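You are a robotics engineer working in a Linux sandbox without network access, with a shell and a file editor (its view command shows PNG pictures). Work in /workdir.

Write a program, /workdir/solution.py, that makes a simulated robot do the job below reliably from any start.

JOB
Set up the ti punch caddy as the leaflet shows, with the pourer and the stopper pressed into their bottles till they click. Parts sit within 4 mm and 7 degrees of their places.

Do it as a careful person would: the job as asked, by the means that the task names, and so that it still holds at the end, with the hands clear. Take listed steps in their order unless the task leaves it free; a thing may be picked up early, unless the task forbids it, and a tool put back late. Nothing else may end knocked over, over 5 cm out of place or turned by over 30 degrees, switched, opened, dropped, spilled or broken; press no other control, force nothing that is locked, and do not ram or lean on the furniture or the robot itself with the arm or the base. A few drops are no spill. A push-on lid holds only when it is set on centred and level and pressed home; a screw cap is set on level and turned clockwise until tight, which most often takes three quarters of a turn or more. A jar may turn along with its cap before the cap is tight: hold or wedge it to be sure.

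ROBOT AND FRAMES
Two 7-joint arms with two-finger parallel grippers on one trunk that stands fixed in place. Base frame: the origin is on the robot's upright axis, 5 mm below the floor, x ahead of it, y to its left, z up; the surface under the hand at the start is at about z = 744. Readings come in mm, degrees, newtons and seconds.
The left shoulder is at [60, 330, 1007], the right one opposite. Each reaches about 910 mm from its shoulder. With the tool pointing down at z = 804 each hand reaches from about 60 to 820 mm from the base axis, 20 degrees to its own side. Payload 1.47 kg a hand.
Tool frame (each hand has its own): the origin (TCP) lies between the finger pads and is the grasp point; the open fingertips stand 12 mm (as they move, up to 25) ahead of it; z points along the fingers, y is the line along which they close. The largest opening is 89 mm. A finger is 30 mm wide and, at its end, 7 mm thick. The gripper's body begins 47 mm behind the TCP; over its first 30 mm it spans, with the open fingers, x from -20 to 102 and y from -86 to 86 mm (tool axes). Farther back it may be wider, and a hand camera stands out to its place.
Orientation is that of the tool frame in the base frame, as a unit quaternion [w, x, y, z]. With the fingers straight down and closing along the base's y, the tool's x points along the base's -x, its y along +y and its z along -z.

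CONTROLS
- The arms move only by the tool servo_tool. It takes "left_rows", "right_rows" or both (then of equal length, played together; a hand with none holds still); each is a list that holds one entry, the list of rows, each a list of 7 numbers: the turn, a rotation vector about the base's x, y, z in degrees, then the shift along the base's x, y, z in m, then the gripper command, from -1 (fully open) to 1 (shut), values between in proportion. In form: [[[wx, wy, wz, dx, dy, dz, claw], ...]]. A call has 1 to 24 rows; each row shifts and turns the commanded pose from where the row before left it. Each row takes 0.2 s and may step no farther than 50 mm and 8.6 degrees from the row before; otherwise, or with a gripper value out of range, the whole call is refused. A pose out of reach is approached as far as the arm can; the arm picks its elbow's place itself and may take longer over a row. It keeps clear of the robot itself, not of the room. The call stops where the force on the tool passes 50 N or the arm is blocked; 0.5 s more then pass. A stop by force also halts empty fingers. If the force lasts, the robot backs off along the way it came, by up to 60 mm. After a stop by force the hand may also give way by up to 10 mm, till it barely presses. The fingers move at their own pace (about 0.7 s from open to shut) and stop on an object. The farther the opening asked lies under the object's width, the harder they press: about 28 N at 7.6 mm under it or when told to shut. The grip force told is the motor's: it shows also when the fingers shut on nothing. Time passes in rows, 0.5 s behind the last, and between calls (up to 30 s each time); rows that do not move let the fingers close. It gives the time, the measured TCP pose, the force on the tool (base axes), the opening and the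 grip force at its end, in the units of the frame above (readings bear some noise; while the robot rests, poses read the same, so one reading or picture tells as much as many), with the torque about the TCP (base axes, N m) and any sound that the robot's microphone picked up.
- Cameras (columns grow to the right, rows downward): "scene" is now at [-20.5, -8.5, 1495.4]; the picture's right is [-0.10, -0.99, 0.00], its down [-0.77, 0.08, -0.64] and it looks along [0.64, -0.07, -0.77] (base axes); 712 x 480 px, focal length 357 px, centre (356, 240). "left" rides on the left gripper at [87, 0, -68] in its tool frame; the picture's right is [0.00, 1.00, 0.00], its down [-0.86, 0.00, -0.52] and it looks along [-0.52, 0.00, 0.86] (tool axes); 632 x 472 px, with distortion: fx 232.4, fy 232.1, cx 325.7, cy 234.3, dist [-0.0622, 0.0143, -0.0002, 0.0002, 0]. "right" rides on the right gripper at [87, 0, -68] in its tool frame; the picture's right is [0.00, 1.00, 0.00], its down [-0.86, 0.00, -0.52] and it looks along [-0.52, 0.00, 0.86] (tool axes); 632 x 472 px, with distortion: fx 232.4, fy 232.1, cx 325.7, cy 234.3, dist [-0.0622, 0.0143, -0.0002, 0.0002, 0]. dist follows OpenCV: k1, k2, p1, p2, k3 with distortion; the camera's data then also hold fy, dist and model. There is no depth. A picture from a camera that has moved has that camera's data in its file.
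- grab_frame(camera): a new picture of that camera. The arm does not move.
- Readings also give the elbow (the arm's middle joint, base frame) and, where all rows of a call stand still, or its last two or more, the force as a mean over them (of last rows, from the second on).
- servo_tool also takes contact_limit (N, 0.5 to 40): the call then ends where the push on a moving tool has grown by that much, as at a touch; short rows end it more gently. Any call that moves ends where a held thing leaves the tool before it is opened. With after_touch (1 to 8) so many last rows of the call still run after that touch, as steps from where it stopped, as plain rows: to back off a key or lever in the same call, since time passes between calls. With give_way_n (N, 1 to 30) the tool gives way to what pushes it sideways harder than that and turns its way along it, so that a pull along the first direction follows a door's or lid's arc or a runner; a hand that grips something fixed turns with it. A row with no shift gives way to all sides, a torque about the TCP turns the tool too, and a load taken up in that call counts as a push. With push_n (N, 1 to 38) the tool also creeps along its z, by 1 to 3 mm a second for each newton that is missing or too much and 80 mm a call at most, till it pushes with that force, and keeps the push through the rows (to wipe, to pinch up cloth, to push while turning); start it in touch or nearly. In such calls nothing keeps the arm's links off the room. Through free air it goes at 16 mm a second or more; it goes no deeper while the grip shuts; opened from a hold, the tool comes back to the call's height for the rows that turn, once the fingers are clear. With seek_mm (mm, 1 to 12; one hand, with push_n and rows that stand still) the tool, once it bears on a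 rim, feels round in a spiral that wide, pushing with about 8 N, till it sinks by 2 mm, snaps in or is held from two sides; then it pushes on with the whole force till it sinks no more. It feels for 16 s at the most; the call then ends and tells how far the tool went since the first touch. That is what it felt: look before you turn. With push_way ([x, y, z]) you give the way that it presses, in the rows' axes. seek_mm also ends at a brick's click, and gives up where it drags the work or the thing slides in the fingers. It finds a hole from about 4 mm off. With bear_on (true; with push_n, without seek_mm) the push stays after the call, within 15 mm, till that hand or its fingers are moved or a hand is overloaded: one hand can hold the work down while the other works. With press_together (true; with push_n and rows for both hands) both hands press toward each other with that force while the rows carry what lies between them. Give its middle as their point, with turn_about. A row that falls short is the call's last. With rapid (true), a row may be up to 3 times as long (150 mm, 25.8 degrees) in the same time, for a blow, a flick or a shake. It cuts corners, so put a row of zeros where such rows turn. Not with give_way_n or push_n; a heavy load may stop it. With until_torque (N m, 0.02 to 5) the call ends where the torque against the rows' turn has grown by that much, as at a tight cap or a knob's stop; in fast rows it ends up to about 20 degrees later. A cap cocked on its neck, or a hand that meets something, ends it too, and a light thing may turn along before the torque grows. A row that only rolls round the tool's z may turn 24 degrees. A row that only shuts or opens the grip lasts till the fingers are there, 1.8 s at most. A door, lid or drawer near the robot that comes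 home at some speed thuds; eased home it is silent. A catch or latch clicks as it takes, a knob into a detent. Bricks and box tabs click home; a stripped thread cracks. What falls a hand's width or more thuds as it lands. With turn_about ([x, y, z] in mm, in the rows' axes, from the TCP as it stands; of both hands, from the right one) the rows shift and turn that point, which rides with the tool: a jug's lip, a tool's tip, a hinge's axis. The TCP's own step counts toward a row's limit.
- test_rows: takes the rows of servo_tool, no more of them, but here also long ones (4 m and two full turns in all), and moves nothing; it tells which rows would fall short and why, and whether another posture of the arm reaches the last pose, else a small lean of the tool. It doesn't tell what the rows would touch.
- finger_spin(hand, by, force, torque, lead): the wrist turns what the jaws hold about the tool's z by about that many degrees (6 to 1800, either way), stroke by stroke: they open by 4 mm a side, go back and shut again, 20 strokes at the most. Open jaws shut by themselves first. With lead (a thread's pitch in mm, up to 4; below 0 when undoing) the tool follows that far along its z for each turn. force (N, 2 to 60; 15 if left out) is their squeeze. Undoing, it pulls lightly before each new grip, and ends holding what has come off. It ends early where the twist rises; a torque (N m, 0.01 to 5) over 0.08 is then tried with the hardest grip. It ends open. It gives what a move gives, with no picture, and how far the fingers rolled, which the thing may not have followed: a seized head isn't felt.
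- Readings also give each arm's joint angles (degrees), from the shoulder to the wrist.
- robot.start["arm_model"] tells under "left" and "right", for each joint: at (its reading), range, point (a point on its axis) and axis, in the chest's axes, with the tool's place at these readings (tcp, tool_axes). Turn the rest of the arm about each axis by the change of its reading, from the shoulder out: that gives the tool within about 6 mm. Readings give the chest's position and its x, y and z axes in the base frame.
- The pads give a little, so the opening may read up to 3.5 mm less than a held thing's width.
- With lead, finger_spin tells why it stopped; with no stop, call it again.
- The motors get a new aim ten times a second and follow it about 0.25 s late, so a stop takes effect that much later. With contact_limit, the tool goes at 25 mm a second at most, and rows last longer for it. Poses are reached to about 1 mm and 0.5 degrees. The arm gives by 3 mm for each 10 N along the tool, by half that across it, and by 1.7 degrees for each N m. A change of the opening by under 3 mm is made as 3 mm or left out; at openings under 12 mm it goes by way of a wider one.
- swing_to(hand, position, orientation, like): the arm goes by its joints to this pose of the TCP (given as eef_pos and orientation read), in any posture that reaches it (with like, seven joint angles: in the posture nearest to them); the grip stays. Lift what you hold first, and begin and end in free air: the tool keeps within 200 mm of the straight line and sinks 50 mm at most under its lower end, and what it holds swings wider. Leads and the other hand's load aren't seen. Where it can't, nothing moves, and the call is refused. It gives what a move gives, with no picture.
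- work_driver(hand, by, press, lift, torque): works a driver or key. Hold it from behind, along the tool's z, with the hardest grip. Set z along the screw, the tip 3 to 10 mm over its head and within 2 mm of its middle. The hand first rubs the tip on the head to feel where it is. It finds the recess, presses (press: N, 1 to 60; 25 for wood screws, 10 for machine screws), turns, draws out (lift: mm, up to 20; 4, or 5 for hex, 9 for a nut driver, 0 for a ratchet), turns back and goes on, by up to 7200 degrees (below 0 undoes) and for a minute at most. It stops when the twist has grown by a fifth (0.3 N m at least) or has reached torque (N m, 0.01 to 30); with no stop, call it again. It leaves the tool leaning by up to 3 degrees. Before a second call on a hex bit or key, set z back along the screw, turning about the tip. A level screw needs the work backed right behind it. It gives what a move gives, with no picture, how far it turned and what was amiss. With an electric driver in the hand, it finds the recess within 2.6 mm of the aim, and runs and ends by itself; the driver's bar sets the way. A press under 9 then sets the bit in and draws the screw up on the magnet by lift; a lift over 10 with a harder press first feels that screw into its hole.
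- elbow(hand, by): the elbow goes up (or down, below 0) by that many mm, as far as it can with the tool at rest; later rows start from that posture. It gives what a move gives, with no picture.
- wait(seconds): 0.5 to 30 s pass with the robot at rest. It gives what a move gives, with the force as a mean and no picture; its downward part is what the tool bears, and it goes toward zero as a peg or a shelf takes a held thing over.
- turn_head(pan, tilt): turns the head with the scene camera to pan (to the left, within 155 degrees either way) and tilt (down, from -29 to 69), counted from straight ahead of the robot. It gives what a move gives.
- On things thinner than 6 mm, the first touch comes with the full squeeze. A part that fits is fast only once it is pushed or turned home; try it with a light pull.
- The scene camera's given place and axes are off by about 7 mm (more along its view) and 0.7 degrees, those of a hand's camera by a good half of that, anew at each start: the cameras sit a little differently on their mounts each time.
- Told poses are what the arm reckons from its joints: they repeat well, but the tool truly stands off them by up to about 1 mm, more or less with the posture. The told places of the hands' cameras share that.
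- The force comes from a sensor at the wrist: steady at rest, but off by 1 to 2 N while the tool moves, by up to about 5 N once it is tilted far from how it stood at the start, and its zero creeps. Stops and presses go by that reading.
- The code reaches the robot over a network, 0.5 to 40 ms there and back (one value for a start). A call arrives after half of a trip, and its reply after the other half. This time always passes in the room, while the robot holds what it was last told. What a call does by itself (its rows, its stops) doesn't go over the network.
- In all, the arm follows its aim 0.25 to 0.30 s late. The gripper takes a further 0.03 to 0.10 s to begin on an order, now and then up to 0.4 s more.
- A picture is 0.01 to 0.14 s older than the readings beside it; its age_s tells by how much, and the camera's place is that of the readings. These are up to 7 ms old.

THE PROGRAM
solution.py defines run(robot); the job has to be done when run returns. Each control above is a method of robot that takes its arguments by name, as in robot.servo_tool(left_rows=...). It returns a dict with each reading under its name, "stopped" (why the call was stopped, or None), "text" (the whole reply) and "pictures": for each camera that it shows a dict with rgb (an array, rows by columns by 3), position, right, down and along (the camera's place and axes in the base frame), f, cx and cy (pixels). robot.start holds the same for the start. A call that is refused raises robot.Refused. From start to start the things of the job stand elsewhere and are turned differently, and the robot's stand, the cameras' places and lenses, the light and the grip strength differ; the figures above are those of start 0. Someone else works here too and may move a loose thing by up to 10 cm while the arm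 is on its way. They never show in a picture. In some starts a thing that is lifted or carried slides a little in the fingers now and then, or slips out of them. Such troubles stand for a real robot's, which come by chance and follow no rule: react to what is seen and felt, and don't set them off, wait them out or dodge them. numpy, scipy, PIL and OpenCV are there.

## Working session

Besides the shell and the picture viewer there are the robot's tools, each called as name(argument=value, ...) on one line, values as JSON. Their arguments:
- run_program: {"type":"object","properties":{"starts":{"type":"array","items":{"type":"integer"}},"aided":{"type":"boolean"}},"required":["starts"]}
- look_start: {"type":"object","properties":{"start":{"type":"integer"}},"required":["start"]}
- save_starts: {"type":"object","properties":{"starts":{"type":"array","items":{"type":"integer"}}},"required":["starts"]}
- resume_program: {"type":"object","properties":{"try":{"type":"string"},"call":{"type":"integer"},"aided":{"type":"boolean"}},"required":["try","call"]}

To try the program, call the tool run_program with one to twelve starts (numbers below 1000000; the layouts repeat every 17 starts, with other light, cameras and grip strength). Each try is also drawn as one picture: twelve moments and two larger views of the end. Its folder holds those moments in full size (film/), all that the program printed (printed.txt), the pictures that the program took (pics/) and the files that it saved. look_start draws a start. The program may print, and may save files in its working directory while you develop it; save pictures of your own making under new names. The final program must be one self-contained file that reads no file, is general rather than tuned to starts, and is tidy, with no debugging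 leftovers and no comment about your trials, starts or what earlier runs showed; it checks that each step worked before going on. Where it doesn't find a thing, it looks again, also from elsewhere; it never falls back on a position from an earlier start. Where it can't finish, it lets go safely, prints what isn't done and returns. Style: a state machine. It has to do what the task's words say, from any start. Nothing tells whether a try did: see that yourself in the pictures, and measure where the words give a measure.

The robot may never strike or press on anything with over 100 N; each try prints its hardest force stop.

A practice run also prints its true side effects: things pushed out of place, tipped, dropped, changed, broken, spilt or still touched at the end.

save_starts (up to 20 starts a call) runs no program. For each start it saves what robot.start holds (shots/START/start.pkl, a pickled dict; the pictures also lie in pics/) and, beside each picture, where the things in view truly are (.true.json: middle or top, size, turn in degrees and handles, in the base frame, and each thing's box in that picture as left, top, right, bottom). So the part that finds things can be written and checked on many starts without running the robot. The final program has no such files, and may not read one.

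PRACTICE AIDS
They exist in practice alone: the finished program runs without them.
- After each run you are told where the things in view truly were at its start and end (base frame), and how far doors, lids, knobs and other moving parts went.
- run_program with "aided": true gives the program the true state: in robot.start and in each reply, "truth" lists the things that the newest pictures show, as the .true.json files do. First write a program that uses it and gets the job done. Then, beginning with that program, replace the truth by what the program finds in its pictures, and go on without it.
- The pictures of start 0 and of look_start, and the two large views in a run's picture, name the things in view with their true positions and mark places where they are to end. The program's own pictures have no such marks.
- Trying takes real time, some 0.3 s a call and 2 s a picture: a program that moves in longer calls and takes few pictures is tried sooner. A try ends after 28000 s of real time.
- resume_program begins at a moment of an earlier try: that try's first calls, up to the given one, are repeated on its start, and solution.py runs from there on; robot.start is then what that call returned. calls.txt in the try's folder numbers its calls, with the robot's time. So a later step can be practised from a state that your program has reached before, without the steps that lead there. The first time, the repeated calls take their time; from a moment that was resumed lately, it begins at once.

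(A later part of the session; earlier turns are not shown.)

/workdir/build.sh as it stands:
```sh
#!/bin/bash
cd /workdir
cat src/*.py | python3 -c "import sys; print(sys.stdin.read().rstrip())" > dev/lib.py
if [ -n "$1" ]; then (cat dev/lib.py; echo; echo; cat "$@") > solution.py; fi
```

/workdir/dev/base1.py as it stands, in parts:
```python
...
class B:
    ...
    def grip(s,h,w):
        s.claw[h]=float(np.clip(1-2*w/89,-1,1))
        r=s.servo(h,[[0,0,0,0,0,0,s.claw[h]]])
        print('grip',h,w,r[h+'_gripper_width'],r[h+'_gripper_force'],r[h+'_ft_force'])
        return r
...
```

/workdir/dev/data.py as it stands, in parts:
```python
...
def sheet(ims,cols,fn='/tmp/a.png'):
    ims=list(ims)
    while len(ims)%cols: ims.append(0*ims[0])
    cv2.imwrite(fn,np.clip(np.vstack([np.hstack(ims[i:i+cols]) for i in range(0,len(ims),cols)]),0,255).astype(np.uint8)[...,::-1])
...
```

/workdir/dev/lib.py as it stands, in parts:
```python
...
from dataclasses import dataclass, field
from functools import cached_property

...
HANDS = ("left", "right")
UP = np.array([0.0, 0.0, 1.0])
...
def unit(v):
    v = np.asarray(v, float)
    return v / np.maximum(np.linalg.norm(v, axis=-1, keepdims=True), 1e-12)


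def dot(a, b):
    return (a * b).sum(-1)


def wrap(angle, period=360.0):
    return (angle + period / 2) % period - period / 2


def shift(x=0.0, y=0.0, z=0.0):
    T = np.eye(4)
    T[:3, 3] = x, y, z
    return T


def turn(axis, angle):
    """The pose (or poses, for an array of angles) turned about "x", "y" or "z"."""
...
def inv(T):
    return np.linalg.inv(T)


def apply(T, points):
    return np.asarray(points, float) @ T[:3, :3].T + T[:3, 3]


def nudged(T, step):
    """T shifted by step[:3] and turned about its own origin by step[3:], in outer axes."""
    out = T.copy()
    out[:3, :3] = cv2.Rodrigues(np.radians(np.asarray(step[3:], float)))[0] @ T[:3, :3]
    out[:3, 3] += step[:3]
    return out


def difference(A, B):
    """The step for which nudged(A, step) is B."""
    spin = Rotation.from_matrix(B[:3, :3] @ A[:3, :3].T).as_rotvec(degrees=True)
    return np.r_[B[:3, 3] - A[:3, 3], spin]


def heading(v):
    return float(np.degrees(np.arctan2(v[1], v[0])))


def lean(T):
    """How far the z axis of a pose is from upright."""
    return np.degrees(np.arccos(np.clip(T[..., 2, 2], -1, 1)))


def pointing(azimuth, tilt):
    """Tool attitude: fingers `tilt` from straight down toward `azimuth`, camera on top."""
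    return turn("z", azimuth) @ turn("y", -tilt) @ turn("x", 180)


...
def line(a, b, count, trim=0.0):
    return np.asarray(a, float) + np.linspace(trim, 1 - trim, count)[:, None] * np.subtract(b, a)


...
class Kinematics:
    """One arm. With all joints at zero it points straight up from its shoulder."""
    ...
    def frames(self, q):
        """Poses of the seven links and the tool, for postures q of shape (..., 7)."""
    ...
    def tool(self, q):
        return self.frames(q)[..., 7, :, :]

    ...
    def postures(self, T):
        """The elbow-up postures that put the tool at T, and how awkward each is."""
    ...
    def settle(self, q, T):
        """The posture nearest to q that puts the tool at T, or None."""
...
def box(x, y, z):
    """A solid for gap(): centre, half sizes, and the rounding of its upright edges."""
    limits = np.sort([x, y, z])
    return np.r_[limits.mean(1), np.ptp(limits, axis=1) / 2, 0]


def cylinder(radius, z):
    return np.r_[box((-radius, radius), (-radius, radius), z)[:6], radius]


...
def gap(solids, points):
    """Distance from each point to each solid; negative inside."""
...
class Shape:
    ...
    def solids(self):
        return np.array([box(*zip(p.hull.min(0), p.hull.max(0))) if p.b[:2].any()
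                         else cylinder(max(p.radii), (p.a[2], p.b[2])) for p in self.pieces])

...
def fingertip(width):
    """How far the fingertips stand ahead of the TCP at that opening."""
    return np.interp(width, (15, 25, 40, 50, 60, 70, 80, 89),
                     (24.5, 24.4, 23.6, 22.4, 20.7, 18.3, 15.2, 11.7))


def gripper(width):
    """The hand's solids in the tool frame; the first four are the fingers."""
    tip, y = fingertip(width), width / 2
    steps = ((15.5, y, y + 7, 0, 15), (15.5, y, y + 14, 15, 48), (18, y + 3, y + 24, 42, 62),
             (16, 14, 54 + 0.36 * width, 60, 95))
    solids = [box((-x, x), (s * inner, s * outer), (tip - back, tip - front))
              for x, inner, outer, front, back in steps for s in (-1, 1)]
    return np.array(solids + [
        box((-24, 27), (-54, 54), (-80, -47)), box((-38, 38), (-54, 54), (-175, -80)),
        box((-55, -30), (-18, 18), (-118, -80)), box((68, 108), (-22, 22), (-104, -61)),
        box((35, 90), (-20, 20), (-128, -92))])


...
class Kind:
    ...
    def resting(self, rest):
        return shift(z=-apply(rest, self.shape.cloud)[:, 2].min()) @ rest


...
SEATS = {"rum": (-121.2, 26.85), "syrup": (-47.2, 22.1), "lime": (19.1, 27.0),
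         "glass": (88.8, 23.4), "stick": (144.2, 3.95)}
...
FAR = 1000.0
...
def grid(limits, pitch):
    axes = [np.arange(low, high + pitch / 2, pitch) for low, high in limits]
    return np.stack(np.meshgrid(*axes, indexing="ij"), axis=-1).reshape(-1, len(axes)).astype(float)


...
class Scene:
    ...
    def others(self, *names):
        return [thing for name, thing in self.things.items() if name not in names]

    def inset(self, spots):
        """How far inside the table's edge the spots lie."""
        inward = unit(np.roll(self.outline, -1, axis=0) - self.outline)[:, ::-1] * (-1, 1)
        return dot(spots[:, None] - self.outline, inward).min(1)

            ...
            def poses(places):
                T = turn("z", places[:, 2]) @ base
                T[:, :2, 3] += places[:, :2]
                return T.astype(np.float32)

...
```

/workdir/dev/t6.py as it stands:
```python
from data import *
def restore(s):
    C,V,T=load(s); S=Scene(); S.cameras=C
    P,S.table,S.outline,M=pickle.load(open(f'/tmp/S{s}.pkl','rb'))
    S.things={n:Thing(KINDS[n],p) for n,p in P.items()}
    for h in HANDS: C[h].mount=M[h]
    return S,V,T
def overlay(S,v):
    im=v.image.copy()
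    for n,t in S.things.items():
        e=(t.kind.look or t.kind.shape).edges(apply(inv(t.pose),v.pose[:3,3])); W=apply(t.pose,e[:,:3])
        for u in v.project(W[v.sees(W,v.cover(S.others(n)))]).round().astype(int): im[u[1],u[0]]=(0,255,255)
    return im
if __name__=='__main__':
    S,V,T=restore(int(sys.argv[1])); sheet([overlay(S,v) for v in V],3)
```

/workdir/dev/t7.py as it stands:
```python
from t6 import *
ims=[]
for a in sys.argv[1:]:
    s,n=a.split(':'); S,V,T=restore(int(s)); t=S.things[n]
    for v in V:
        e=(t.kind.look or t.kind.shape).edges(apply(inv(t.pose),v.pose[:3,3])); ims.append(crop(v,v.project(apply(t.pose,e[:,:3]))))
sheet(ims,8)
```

```bash
cd /workdir
python3 - <<'E'
s=open('/workdir/src/35_things.py').read()
s=s.rstrip()+'''


@dataclass
class Part:
    """How a part is held, and where it belongs."""
    base: str                       # the thing that takes it
    seat: np.ndarray                # its pose in that thing's frame
    depth: float                    # how far it goes in
    period: float                   # the turn after which it looks the same; 0 if it is round
    width: float                    # at the grip
    holds: dict                     # tool's tilt from the part's axis: (height on the part, and that
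                                    # point's distance from the fingertips and from the pads' lower side)
    cap: float = 0                  # the height at which it is pressed home, if it has to be


def neck_holds(top):
    return {tilt: (top - 11, 13, 15) for tilt in (0, 15, 30, 45, 60, 75)}


def collar_holds(z):
    return {90: (z, 9, 8), 75: (z, 6.5, 17), 60: (z, 6, 22), 45: (z, 6, 23), 25: (z, 4, 10), 0: (z, 5, 15)}


PARTS = {
    "rum": Part("caddy", shift(SEATS["rum"][0], 0, 14), 24, 360, 24.8, neck_holds(170)),
    "pourer": Part("rum", shift(z=170), 18, 360, 25.6, collar_holds(6), 15),
    "syrup": Part("caddy", shift(SEATS["syrup"][0], 0, 14), 24, 360, 22.4, neck_holds(125)),
    "stopper": Part("syrup", shift(z=125), 15, 0, 23.6, collar_holds(7), 14),
    "lime": Part("caddy", shift(SEATS["lime"][0], 0, 34), 4, 0, 51,
                 {0: (8, 3, 15), 15: (9, 3, 8), 30: (10, 4, 6), 45: (11, 5, 5), 60: (10, 6, 4)}),
    "glass": Part("caddy", shift(SEATS["glass"][0], 0, 14), 24, 0, 56,
                  {tilt: (68, 16, 15) for tilt in (0, 15, 30, 45, 60)}),
    "stick": Part("caddy", shift(SEATS["stick"][0], 0, 8), 30, 72, 7,
                  {90: (125, 6.5, 15), 75: (145, 5.5, 19), 60: (150, 5.5, 23)}),
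}


'''
open('/workdir/src/35_things.py','w').write(s)
E
cat > src/60_plan.py <<'E'
# ---------------------------------------------------------------- planning

STANDOFF = 55       # the hand comes and goes this far along its fingers
HOVER = 14          # a carried part starts and ends this far above what it rests in
SHUT_MARGIN = 4
LINK_SOLIDS = {2: np.array([cylinder(55, (-200, 0)), box((0, 105), (-80, 80), (-55, 55))]),
               4: np.array([cylinder(48, (-340, -120)), box((-45, 45), (-75, 75), (-120, 45))]),
               5: np.array([box((-116, 44), (-50, 50), (-53, 72))])}
HAND_MARGINS = np.array([1.8] * 4 + [5] * 9)


def clearance(frame, solids, cloud, table):
    """How far each solid, fixed in the frame, stays from the cloud and the table (up to 40 mm)."""
    centre, half, rounding = solids[:, :3], solids[:, 3:6], solids[:, 6]
    local = (cloud - frame[:3, 3]) @ frame[:3, :3]
    near = ((local > (centre - half).min(0) - 40) & (local < (centre + half).max(0) + 40)).all(1)
    up = np.abs(frame[2, :3])
    lowest = apply(frame, centre)[:, 2] - half @ up + rounding * (up[0] + up[1] - np.hypot(*up[:2]))
    return np.minimum(gap(solids, local[near]).min(0, initial=40), lowest - table)


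def backed(T, distance=STANDOFF):
    return T @ shift(z=-distance)


def spun(pose, angle):
    """The pose turned about the upright through its origin."""
    return nudged(pose, np.r_[0, 0, 0, 0, 0, angle])


@dataclass
class Transfer:
    """One way to take a part and set it down elsewhere."""
    cost: float
    arm: "Arm"
    grasp: np.ndarray               # the tool's pose in the part's frame
    target: np.ndarray
    posture: np.ndarray = None      # from which the hand goes in


class Space:
    """The free room around the things, for one arm."""

    def __init__(self, scene, arm, without=()):
        self.arm, self.kin, self.table = arm, arm.kinematics, scene.table
        clouds = [apply(thing.pose, thing.kind.shape.cloud) for thing in scene.others(*without)]
        self.cloud = np.vstack(clouds + [arm.other.cloud()])

    def hand_room(self, T, width):
        return (clearance(T, gripper(width), self.cloud, self.table) - HAND_MARGINS).min()

    def arm_room(self, q):
        F = self.kin.frames(q)
        links = [clearance(F[k], solids, self.cloud, self.table).min() for k, solids in LINK_SOLIDS.items()]
        return min(min(links) - 12, F[4, 0, 3] - 150)

    def room(self, q, width, load=None):
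        """The room left at a posture; load is the carried shape and its pose in the tool frame."""
        T = self.kin.tool(q)
        rooms = [self.hand_room(T, width), self.arm_room(q)]
        if load:
            rooms.append(clearance(T @ load[1], load[0].solids, self.cloud, self.table).min())
        return min(rooms)

    def posture(self, poses, near=None):
        """A free posture at the first pose from which the tool can go on through the others."""
        Q, awkward = self.kin.postures(poses[min(1, len(poses) - 1)])
        if near is not None:
            awkward = awkward + np.abs(Q - near).max(1) / 100
        for q in Q[np.argsort(awkward)[:40:8]]:
            chain = [self.kin.settle(q, T) for T in poses]
            if all(p is not None and np.abs(p - q).max() < 40 and self.arm_room(p) > 0 for p in chain):
                return chain[0]
        return None

    def passable(self, a, b, width, load, need, most_lean):
        """Whether a swing by the joints from a to b is short, straight and free enough."""
        if np.abs(b - a).max() > 100:
            return False
        ends = self.kin.tool(np.array([a, b]))[:, :3, 3]
        count = 3 + int(np.linalg.norm(ends[1] - ends[0]) / 15 + np.abs(b - a).max() / 6)
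        Q = line(a, b, count)
        T, straight = self.kin.tool(Q), line(*ends, count)
        if np.abs(T[:, :3, 3] - straight).max() > 60 or T[:, 2, 3].min() < ends[:, 2].min() - 25:
            return False
        if load and lean(T @ load[1]).max() > most_lean:
            return False
        return all(self.room(q, width, load) >= need(p) for q, p in zip(Q, T[:, :3, 3]))

    def route(self, start, goal, width, load=None):
        """Postures to swing through from start to goal, as low as is safe; or None."""
        ends = self.kin.tool(np.array([start, goal]))
        rooms = np.array([self.room(q, width, load) for q in (start, goal)])
        most_lean = lean(ends @ load[1]).max() + 10 if load else 180

        def need(position):
            away = np.linalg.norm(ends[:, :3, 3] - position, axis=1)
            return min(16 if load else 30, (rooms - 3 + 0.15 * np.maximum(away - 40, 0)).min())

        low, high = np.sort(ends[:, 2, 3])
        heights = [low] + [high + rise for rise in (0, 40, 90, 150, 220, 300, 380)]
        for height, pull in itertools.product(heights, (0, 0.6)):
            legs = [self.rise(q, height, pull) for q in (start, goal)]
            middle = None not in legs and self.cross(legs[0][-1], legs[1][-1], load, most_lean < 25)
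            if not middle:
                continue
            stops, path = legs[0][1:] + middle + legs[1][-2::-1], [start]
            while stops:
                reach = next((k for k in reversed(range(len(stops)))
                              if self.passable(path[-1], stops[k], width, load, need, most_lean)), None)
                if reach is None:
                    break
                path, stops = path + [stops[reach]], stops[reach + 1:]
            else:
                return path[1:]
        return None

    def rise(self, q, height, pull):
        """Postures that take the tool up to a height, drawing it toward the shoulder by `pull`."""
        T, chain = self.kin.tool(q), [q]
        way = UP + pull * unit((self.kin.shoulder - T[:3, 3]) * (1, 1, 0))
        climb = max(height - T[2, 3], 0)
        for distance in np.linspace(0, climb, int(climb / 80 + 1.95))[1:]:
            chain.append(self.kin.settle(chain[-1], shift(*way * distance) @ T))
            if chain[-1] is None:
                return None
        return chain

    def cross(self, a, b, load, upright):
        """Postures from a to b that keep the TCP on a straight line, and a load upright if asked."""
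        ends, chain = self.kin.tool(np.array([a, b]))[:, :3, 3], []
        count = 3 + int(np.abs(b - a).max() / 30)
        for q, position in list(zip(line(a, b, count), line(*ends, count)))[1:-1]:
            T = self.kin.tool(q)
            axis = (T @ load[1])[:3, 2] if upright else UP
            righting = unit(np.cross(axis, UP)) * np.degrees(np.arccos(np.clip(axis[2], -1, 1)))
            fixed = self.kin.settle(q, nudged(T, np.r_[position - T[:3, 3], righting]))
            chain.append(q if fixed is None else fixed)
        return chain + [b]


class Planner:
    """Finds the next transfer that brings a part to its seat, or nearer to it."""

    def __init__(self, scene, arms, name, spurned=()):
        self.scene, self.name, self.part, self.spurned = scene, name, PARTS[name], spurned
        self.thing = scene.things[name]
        self.spaces = {arm: Space(scene, arm, [name]) for arm in arms}
        self.known = {}

    def grasps(self, pose):
        """Each way to hold the part as it rests at that pose, with its cost."""
        local = pose[0, :3] if abs(pose[2, 2]) > 0.8 else -pose[2, :3]
        for tilt, (height, from_tip, from_side) in self.part.holds.items():
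            for side in (1, -1) if tilt else (1,):
                hold = (shift(z=height) @ pointing(0, side * tilt)
                        @ shift(side * (15 - from_side), 0, from_tip - fingertip(self.part.width)))
                for grasp in turn("z", heading(local) + np.arange(0, 360, 15)) @ hold:
                    T = pose @ grasp
                    if T[2, 2] < 0.1 and abs(T[2, 1]) < 0.3:
                        yield grasp, 1.5 * (1 + T[2, 2]) + 10 * abs(T[2, 1])

    def access(self, arm, T):
        """The cost of having that hand at T; infinite where it cannot be."""
        key = arm, (T[:3] * (40, 40, 40, 1) + 0.37).astype(int).tobytes()
        if key not in self.known:
            self.known[key] = np.inf
            if np.linalg.norm(backed(T, 247)[:3, 3] - arm.kinematics.shoulder) < 730:
                room = self.spaces[arm].hand_room(T, self.part.width + 9)
                if room > 0:
                    awkward = arm.kinematics.postures(T)[1].min(initial=np.inf)
                    wide = self.spaces[arm].hand_room(shift(z=8) @ T, self.part.width + 16)
                    self.known[key] = awkward + max(8 - wide, 0) / 4
        return self.known[key]

    def transfers(self, pose, targets):
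        found = []
        for (grasp, cost), arm in itertools.product(self.grasps(pose), self.spaces):
            cost += self.access(arm, pose @ grasp)
            if np.isfinite(cost):
                cost += sum(3 * (np.abs(difference(T, pose @ grasp)).max() < 25) for T in self.spurned)
                found += [Transfer(cost + self.access(arm, target @ grasp), arm, grasp, target)
                          for target in targets]
        return sorted((t for t in found if np.isfinite(t.cost)), key=lambda t: t.cost)

    def resting_places(self):
        """Poses on bare stretches of the table where the part can wait for another grip."""
        kind, pose = self.thing.kind, self.thing.pose
        rests = [kind.resting(rest) for rest in kind.rests if abs(lean(rest) - lean(kind.rests[0])) < 9]
        rest = max(rests, key=lambda rest: dot(rest[2, :3], pose[2, :3]))
        spots = grid(((400, 760), (-400, 400)), 20)
        room = np.minimum(self.scene.room(spots, self.name), self.scene.inset(spots) - 30)
        room -= np.linalg.norm(apply(rest, kind.shape.cloud)[:, :2], axis=1).max()
        merit = np.minimum(room, 70) - 0.12 * np.linalg.norm(spots - (520, 0), axis=1)
        places = []
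        while len(places) < 5 * 24 and (room > 15).any():
            spot = spots[np.where(room > 15, merit, -np.inf).argmax()]
            room[np.linalg.norm(spots - spot, axis=1) < 130] = 0
            places += list(shift(*spot, self.scene.table) @ turn("z", np.arange(0, 360, 15)) @ rest)
        return places

    def detours(self, stops, goals):
        """Transfers to those of the stops from which a second transfer reaches a goal."""
        firsts, onward = self.transfers(self.thing.pose, stops), {}
        for first in firsts:
            if id(first.target) not in onward:
                seconds = self.transfers(first.target, goals)
                onward[id(first.target)] = seconds[0].cost if seconds else np.inf
            first.cost += 3 + onward[id(first.target)]
        return [first for first in firsts if np.isfinite(first.cost)]

    def proven(self, transfer):
        """Whether the arm has a way through the whole transfer."""
        space, part, shape = self.spaces[transfer.arm], self.part, self.thing.kind.shape
        if (clearance(transfer.grasp, gripper(part.width + 16), shape.cloud, -FAR) < HAND_MARGINS).any():
            return False
        take, leave = self.thing.pose @ transfer.grasp, transfer.target @ transfer.grasp
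        lifted = self.scene.hover(self.name, self.thing.pose) @ transfer.grasp
        transfer.posture = space.posture([backed(take), take, lifted])
        if transfer.posture is None or any(space.hand_room(backed(T, d), part.width + 9) < 0
                                           for T in (take, leave) for d in (18, 36, STANDOFF)):
            return False
        start = space.kin.settle(transfer.posture, lifted)
        above = self.scene.hover(self.name, transfer.target) @ transfer.grasp
        goal = space.posture([above, leave, backed(leave)], start)
        load = shape, inv(transfer.grasp)
        return (all(q is not None and space.room(q, part.width, load) > 0 for q in (start, goal))
                and space.route(start, goal, part.width, load) is not None)

    def plan(self):
        seat = self.scene.seat(self.name)
        turned = [spun(seat, angle) for angle in range(0, 360, 15)]
        goals = [spun(seat, angle) for angle in range(0, 360, self.part.period or 15)]
        direct = self.transfers(self.thing.pose, goals)
        best = self.first_proven([t for t in direct if t.cost < 7])
        if best is None:
            places = self.resting_places()
            best = self.first_proven(direct + self.detours(places + turned * bool(self.part.cap), goals))
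            best = best or self.first_proven(self.detours(places, turned))
        return best

    def first_proven(self, transfers):
        ranked = sorted(transfers, key=lambda t: t.cost)
        return next(filter(self.proven, ranked[:15] + ranked[15::1 + len(ranked) // 25]), None)


E
python3 - <<'E'
s=open('/workdir/src/50_scene.py').read()
s=s.replace('''    def inset(''','''    def seat(self, name):
        return self.things[PARTS[name].base].pose @ PARTS[name].seat

    def seated(self, name, pose=None):
        """Whether the part stands in its seat, however it is turned."""
        pose = self.things[name].pose if pose is None else pose
        return np.linalg.norm(pose[:3, 3] - self.seat(name)[:3, 3]) < 12 and lean(pose) < 15

    def hover(self, name, pose):
        """The pose above this one at which the part is clear of what it rests in."""
        return shift(z=HOVER + PARTS[name].depth * self.seated(name, pose)) @ pose

    def inset(''')
open('/workdir/src/50_scene.py','w').write(s)
s=open('/workdir/src/30_shapes.py').read()
s=s.replace('def gripper(width):','@lru_cache(64)\ndef gripper(width):')
open('/workdir/src/30_shapes.py','w').write(s)
E
sed -i 's/import cached_property/import cached_property, lru_cache/' src/10_base.py; ./build.sh; cd dev; cat > p1.py <<'E'
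from t6 import *
D=pickle.load(open('../shots/0/start.pkl','rb'))
class A:
    def __init__(s,h):
        s.hand=h; s.kinematics=Kinematics(D['arm_model'][h],D['chest position']); Q,c=s.kinematics.postures(shift(420,380 if h=='left' else -380,1110)@pointing(0,35)); s.joints=Q[c.argmin()]
    def cloud(s):
        F=s.kinematics.frames(s.joints)
        return np.vstack([apply(F[k],grid(zip(x[:3]-x[3:6],x[:3]+x[3:6]),45)) for k,X in {**LINK_SOLIDS,7:gripper(89)}.items() for x in X])
def desc(T): return f'{heading(T[:3,2]+1e-3*T[:3,0]):.0f}/{(180-lean(T))*np.sign(T[2,0]+1e-3):.0f}'
def f(s):
    S,V,T=restore(s); arms=[A(h) for h in HANDS]; arms[0].other,arms[1].other=arms[::-1]; out=[]
    for n in('rum','syrup'):
        if n in T: S.things[n].pose=shift(*S.things[n].pose[:3,3])@turn('z',T[n]['yaw'])
    for n in PARTS:
        o=n[:4]+':'
        for k in range(4):
            t0=time.time(); t=Planner(S,arms,n).plan()
            if t is None: o+=' NONE'; S.things[n].pose=S.seat(n); break
            r=Space(S,t.arm).route(t.arm.joints,t.posture,40)
            o+=f' {t.arm.hand[0].upper()}{t.cost:.0f} {desc(S.things[n].pose@t.grasp)}>{desc(t.target@t.grasp)}'+(' NOROUTE' if r is None else '')+(f' {time.time()-t0:.0f}s' if time.time()-t0>5 else '')
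            S.things[n].pose=t.target
            if S.seated(n) and abs(wrap(heading(t.target[:,0])-heading(S.seat(n)[:,0]),PARTS[n].period or 1))<2: break
            o+='(seat)' if S.seated(n) else '(table)'
        out.append(o)
    print(s,' | '.join(out),flush=True)
if __name__=='__main__':
    from multiprocessing import Pool
    Pool(2).map(f,[int(a) for a in sys.argv[1:]] or range(17),1)
E
time OMP_NUM_THREADS=1 python3 p1.py
```

```text
0 rum: L1 30/-15>-136/-15 NOROUTE | pour: NONE | syru: R3 -30/0>65/0 NOROUTE(table) L0 -60/15>38/15 NOROUTE | stop: NONE | lime: R1 30/30>71/30 NOROUTE | glas: L0 -30/0>-18/0 NOROUTE | stic: R0 -103/-12>62/75 NOROUTE
1 rum: L0 15/15>-5/15 NOROUTE | pour: L1 139/0>-48/90 NOROUTE | syru: L4 -15/45>-49/45 NOROUTE(table) L1 45/0>-50/0 NOROUTE | stop: L0 56/0>-35/90 NOROUTE | lime: L0 150/-15>-92/-15 NOROUTE | glas: L0 -0/0>13/0 NOROUTE | stic: L2 -12/3>-44/90 NOROUTE
2 rum: L0 45/15>-33/15 NOROUTE | pour: NONE | syru: L1 -0/45>-4/45 NOROUTE | stop: NONE | lime: L1 -30/30>40/30 NOROUTE | glas: L0 15/0>-12/0 NOROUTE | stic: L0 141/-12>-35/75 NOROUTE
3 rum: L0 -60/0>52/0 NOROUTE | pour: NONE | syru: R0 30/15>35/15 NOROUTE | stop: L3 -105/0>26/90 NOROUTE | lime: R0 15/30>47/30 NOROUTE | glas: L0 -15/15>-32/15 NOROUTE | stic: L1 11/-12>-22/75 NOROUTE
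4 rum: L0 90/-15>-104/-15 NOROUTE | pour: L7 -69/45>71/-45 NOROUTE(seat) L0 15/0>75/0 NOROUTE | syru: R1 15/45>24/45 NOROUTE | stop: R2 55/0>-6/90 NOROUTE | lime: L1 90/-15>66/-15 NOROUTE | glas: L0 -0/15>-22/15 NOROUTE | stic: L0 87/-12>-9/75 NOROUTE
5 rum: L4 -15/30>-64/30 NOROUTE(table) L0 -0/15>-80/15 NOROUTE | pour: R3 9/0>42/90 NOROUTE(seat) L0 -45/25>30/25 NOROUTE | syru: R1 -60/30>51/30 NOROUTE | stop: R1 147/-15>40/75 NOROUTE | lime: R0 45/30>58/30 NOROUTE | glas: L0 -0/15>-30/15 NOROUTE | stic: R1 -22/-12>49/75 NOROUTE
6 rum: L0 -15/15>-48/15 NOROUTE | pour: L4 -33/0>62/-90 NOROUTE(seat) L0 0/0>60/0 NOROUTE | syru: R0 15/0>54/0 NOROUTE | stop: R0 -38/0>15/90 NOROUTE | lime: R0 -135/-15>123/-15 NOROUTE | glas: L0 -0/15>-36/15 NOROUTE | stic: R1 -70/3>54/90 NOROUTE
7 rum: L0 15/0>-43/0 NOROUTE | pour: NONE | syru: R1 90/30>28/30 NOROUTE | stop: L1 -4/0>-10/90 NOROUTE | lime: R0 15/30>65/30 NOROUTE | glas: L0 -0/15>-34/15 NOROUTE | stic: R1 -55/-12>-13/75 NOROUTE
8 rum: L1 45/30>-77/30 NOROUTE | pour: R3 2/0>-15/0 NOROUTE(table) L1 165/-15>-49/75 NOROUTE | syru: L1 45/15>-47/15 NOROUTE | stop: R0 -20/0>9/90 NOROUTE | lime: L0 -45/30>-48/30 NOROUTE | glas: L0 0/0>-13/0 NOROUTE | stic: L1 -112/-12>27/75 NOROUTE
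9 rum: L1 -30/30>29/30 NOROUTE | pour: L6 14/0>40/90 NOROUTE(seat) L0 -60/25>15/25 NOROUTE | syru: R0 60/15>27/15 NOROUTE | stop: L1 78/-15>-22/75 NOROUTE | lime: R0 0/30>56/30 NOROUTE | glas: L0 -15/45>-30/45 NOROUTE | stic: R0 100/3>-25/90 NOROUTE
10 rum: L1 -180/-15>59/-15 NOROUTE | pour: R5 -82/-30>40/60 NOROUTE(seat) L1 -60/25>30/25 NOROUTE | syru: R4 -45/15>99/15 NOROUTE(table) R0 30/15>68/15 NOROUTE | stop: NONE | lime: R0 -180/-15>95/-15 NOROUTE | glas: R0 45/15>23/15 NOROUTE | stic: NONE
11 rum: R0 90/15>-19/15 NOROUTE | pour: L1 -1/0>-61/-90 NOROUTE | syru: R3 -30/0>88/0 NOROUTE(table) L0 -60/15>-33/15 NOROUTE | stop: R0 -11/0>-3/90 NOROUTE | lime: L0 165/-15>-111/-15 NOROUTE | glas: L0 -60/0>-5/0 NOROUTE | stic: R1 -87/-27>15/60 NOROUTE
12 rum: L0 45/0>-55/0 NOROUTE | pour: R3 -1/0>56/90 NOROUTE(seat) L0 0/0>75/0 NOROUTE | syru: L3 -15/30>-48/30 NOROUTE(table) L0 -165/-15>114/-15 NOROUTE | stop: L1 67/-15>-6/75 NOROUTE | lime: R0 15/30>60/30 NOROUTE | glas: L0 -165/-15>-142/-15 NOROUTE | stic: L0 -153/-12>-9/75 NOROUTE
13 rum: L0 120/-15>-84/-15 NOROUTE | pour: L4 19/0>73/-90 NOROUTE(seat) L0 -15/25>30/25 NOROUTE | syru: L0 30/0>-68/0 NOROUTE | stop: R3 64/0>-15/0 NOROUTE(table) L0 -15/0>-19/90 NOROUTE | lime: L0 -180/-15>101/-15 NOROUTE | glas: L0 -30/0>-20/0 NOROUTE | stic: L1 29/-12>-22/75 NOROUTE
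15 rum: R0 15/15>39/15 NOROUTE | pour: R4 18/0>79/-90 NOROUTE(seat) R0 15/25>30/25 NOROUTE | syru: R1 -90/0>96/0 NOROUTE | stop: R1 -25/-15>17/75 NOROUTE | lime: R0 15/30>23/30 NOROUTE | glas: L0 -15/45>-40/45 NOROUTE | stic: R0 132/-12>26/75 NOROUTE
14 rum: R4 -0/30>56/30 NOROUTE(table) L0 -75/15>24/15 NOROUTE | pour: L4 -45/0>-4/90 NOROUTE(seat) L1 -90/25>30/25 NOROUTE | syru: R0 -45/15>44/15 NOROUTE | stop: NONE | lime: R0 -15/30>48/30 NOROUTE | glas: R0 45/0>16/0 NOROUTE | stic: R0 152/-12>48/75 NOROUTE
16 rum: L0 -45/0>19/0 NOROUTE | pour: NONE | syru: L0 30/0>-53/0 NOROUTE | stop: NONE | lime: L1 0/30>79/30 NOROUTE | glas: R1 -0/45>74/45 NOROUTE | stic: R1 -25/12>76/-75 NOROUTE
real	1m33.165s
user	3m0.201s
sys	0m0.253s
```

```bash
cd /workdir && sed -i 's/(up to 40 mm)/(up to 45 mm)/; s/min(0) - 40) & (local < (centre + half).max(0) + 40)/min(0) - 45) \& (local < (centre + half).max(0) + 45)/; s/initial=40/initial=45/' src/60_plan.py && ./build.sh && cd dev && cat > p2.py <<'E'
from p1 import *
ims=[]
for a in sys.argv[1:]:
    s,n=a.split(':'); S,V,T=restore(int(s)); c=S.things[n].pose[:3,3].copy()
    if n=='stick': c=apply(S.things[n].pose,90*UP)
    for m in PARTS:
        if m==n: break
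        S.things[m].pose=S.seat(m)
    im=np.full((450,450,3),255,np.uint8); sc=1.5
    for m,t in S.things.items():
        for p in t.kind.shape.pieces:
            W=apply(t.pose,p.hull)-c; cv2.polylines(im,[cv2.convexHull((225-W[:,1::-1]*sc).round().astype(np.int32))],True,(255,0,0) if m==n else (0,0,0))
    arms=[A(h) for h in HANDS]; arms[0].other,arms[1].other=arms[::-1]; P=Planner(S,arms,n); pose=S.things[n].pose
    G=list(P.grasps(pose)); free=[g for g,_ in G if P.spaces[arms[0]].hand_room(pose@g,P.part.width+9)>0]
    print(a,len(G),len(free),[(x.hand[0],desc(pose@g),round(P.access(x,pose@g),1)) for g in free for x in arms if P.access(x,pose@g)<99])
    cv2.putText(im,f'{a} {c[0]:.0f},{c[1]:.0f}',(5,20),0,.6,(0,0,255)); im[-1]=im[:,-1]=0; ims.append(im)
sheet(ims,4)
E
python3 p2.py 0:pourer 0:stopper 2:pourer 2:stopper 3:pourer 7:pourer 10:stopper 10:stick 14:stopper 16:pourer 16:stopper 10:pourer
```

```text
0:pourer 36 0 []
0:stopper 36 7 []
2:pourer 36 7 [('l', '-149/0', np.float64(0.7)), ('r', '-149/0', np.float64(3.0)), ('l', '31/0', np.float64(0.1)), ('r', '31/0', np.float64(0.0)), ('l', '31/-15', np.float64(0.5)), ('r', '31/-15', np.float64(1.7)), ('l', '31/15', np.float64(0.2)), ('r', '31/15', np.float64(0.0)), ('l', '31/-30', np.float64(0.4)), ('r', '31/-30', np.float64(1.1)), ('l', '31/30', np.float64(0.5)), ('r', '31/30', np.float64(0.0)), ('l', '31/45', np.float64(0.9)), ('r', '31/45', np.float64(0.0))]
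2:stopper 36 0 []
3:pourer 36 7 []
7:pourer 36 0 []
10:stopper 36 7 []
10:stick 18 0 []
14:stopper 36 0 []
16:pourer 36 1 [('l', '36/45', np.float64(3.0)), ('r', '36/45', np.float64(2.5))]
16:stopper 36 7 []
10:pourer 36 4 [('l', '-82/-15', np.float64(1.7)), ('r', '-82/-15', np.float64(1.2)), ('l', '-82/15', np.float64(1.1)), ('r', '-82/15', np.float64(1.5)), ('l', '-82/-30', np.float64(1.1)), ('r', '-82/-30', np.float64(0.6)), ('l', '-82/30', np.float64(0.7)), ('r', '-82/30', np.float64(1.2))]
```

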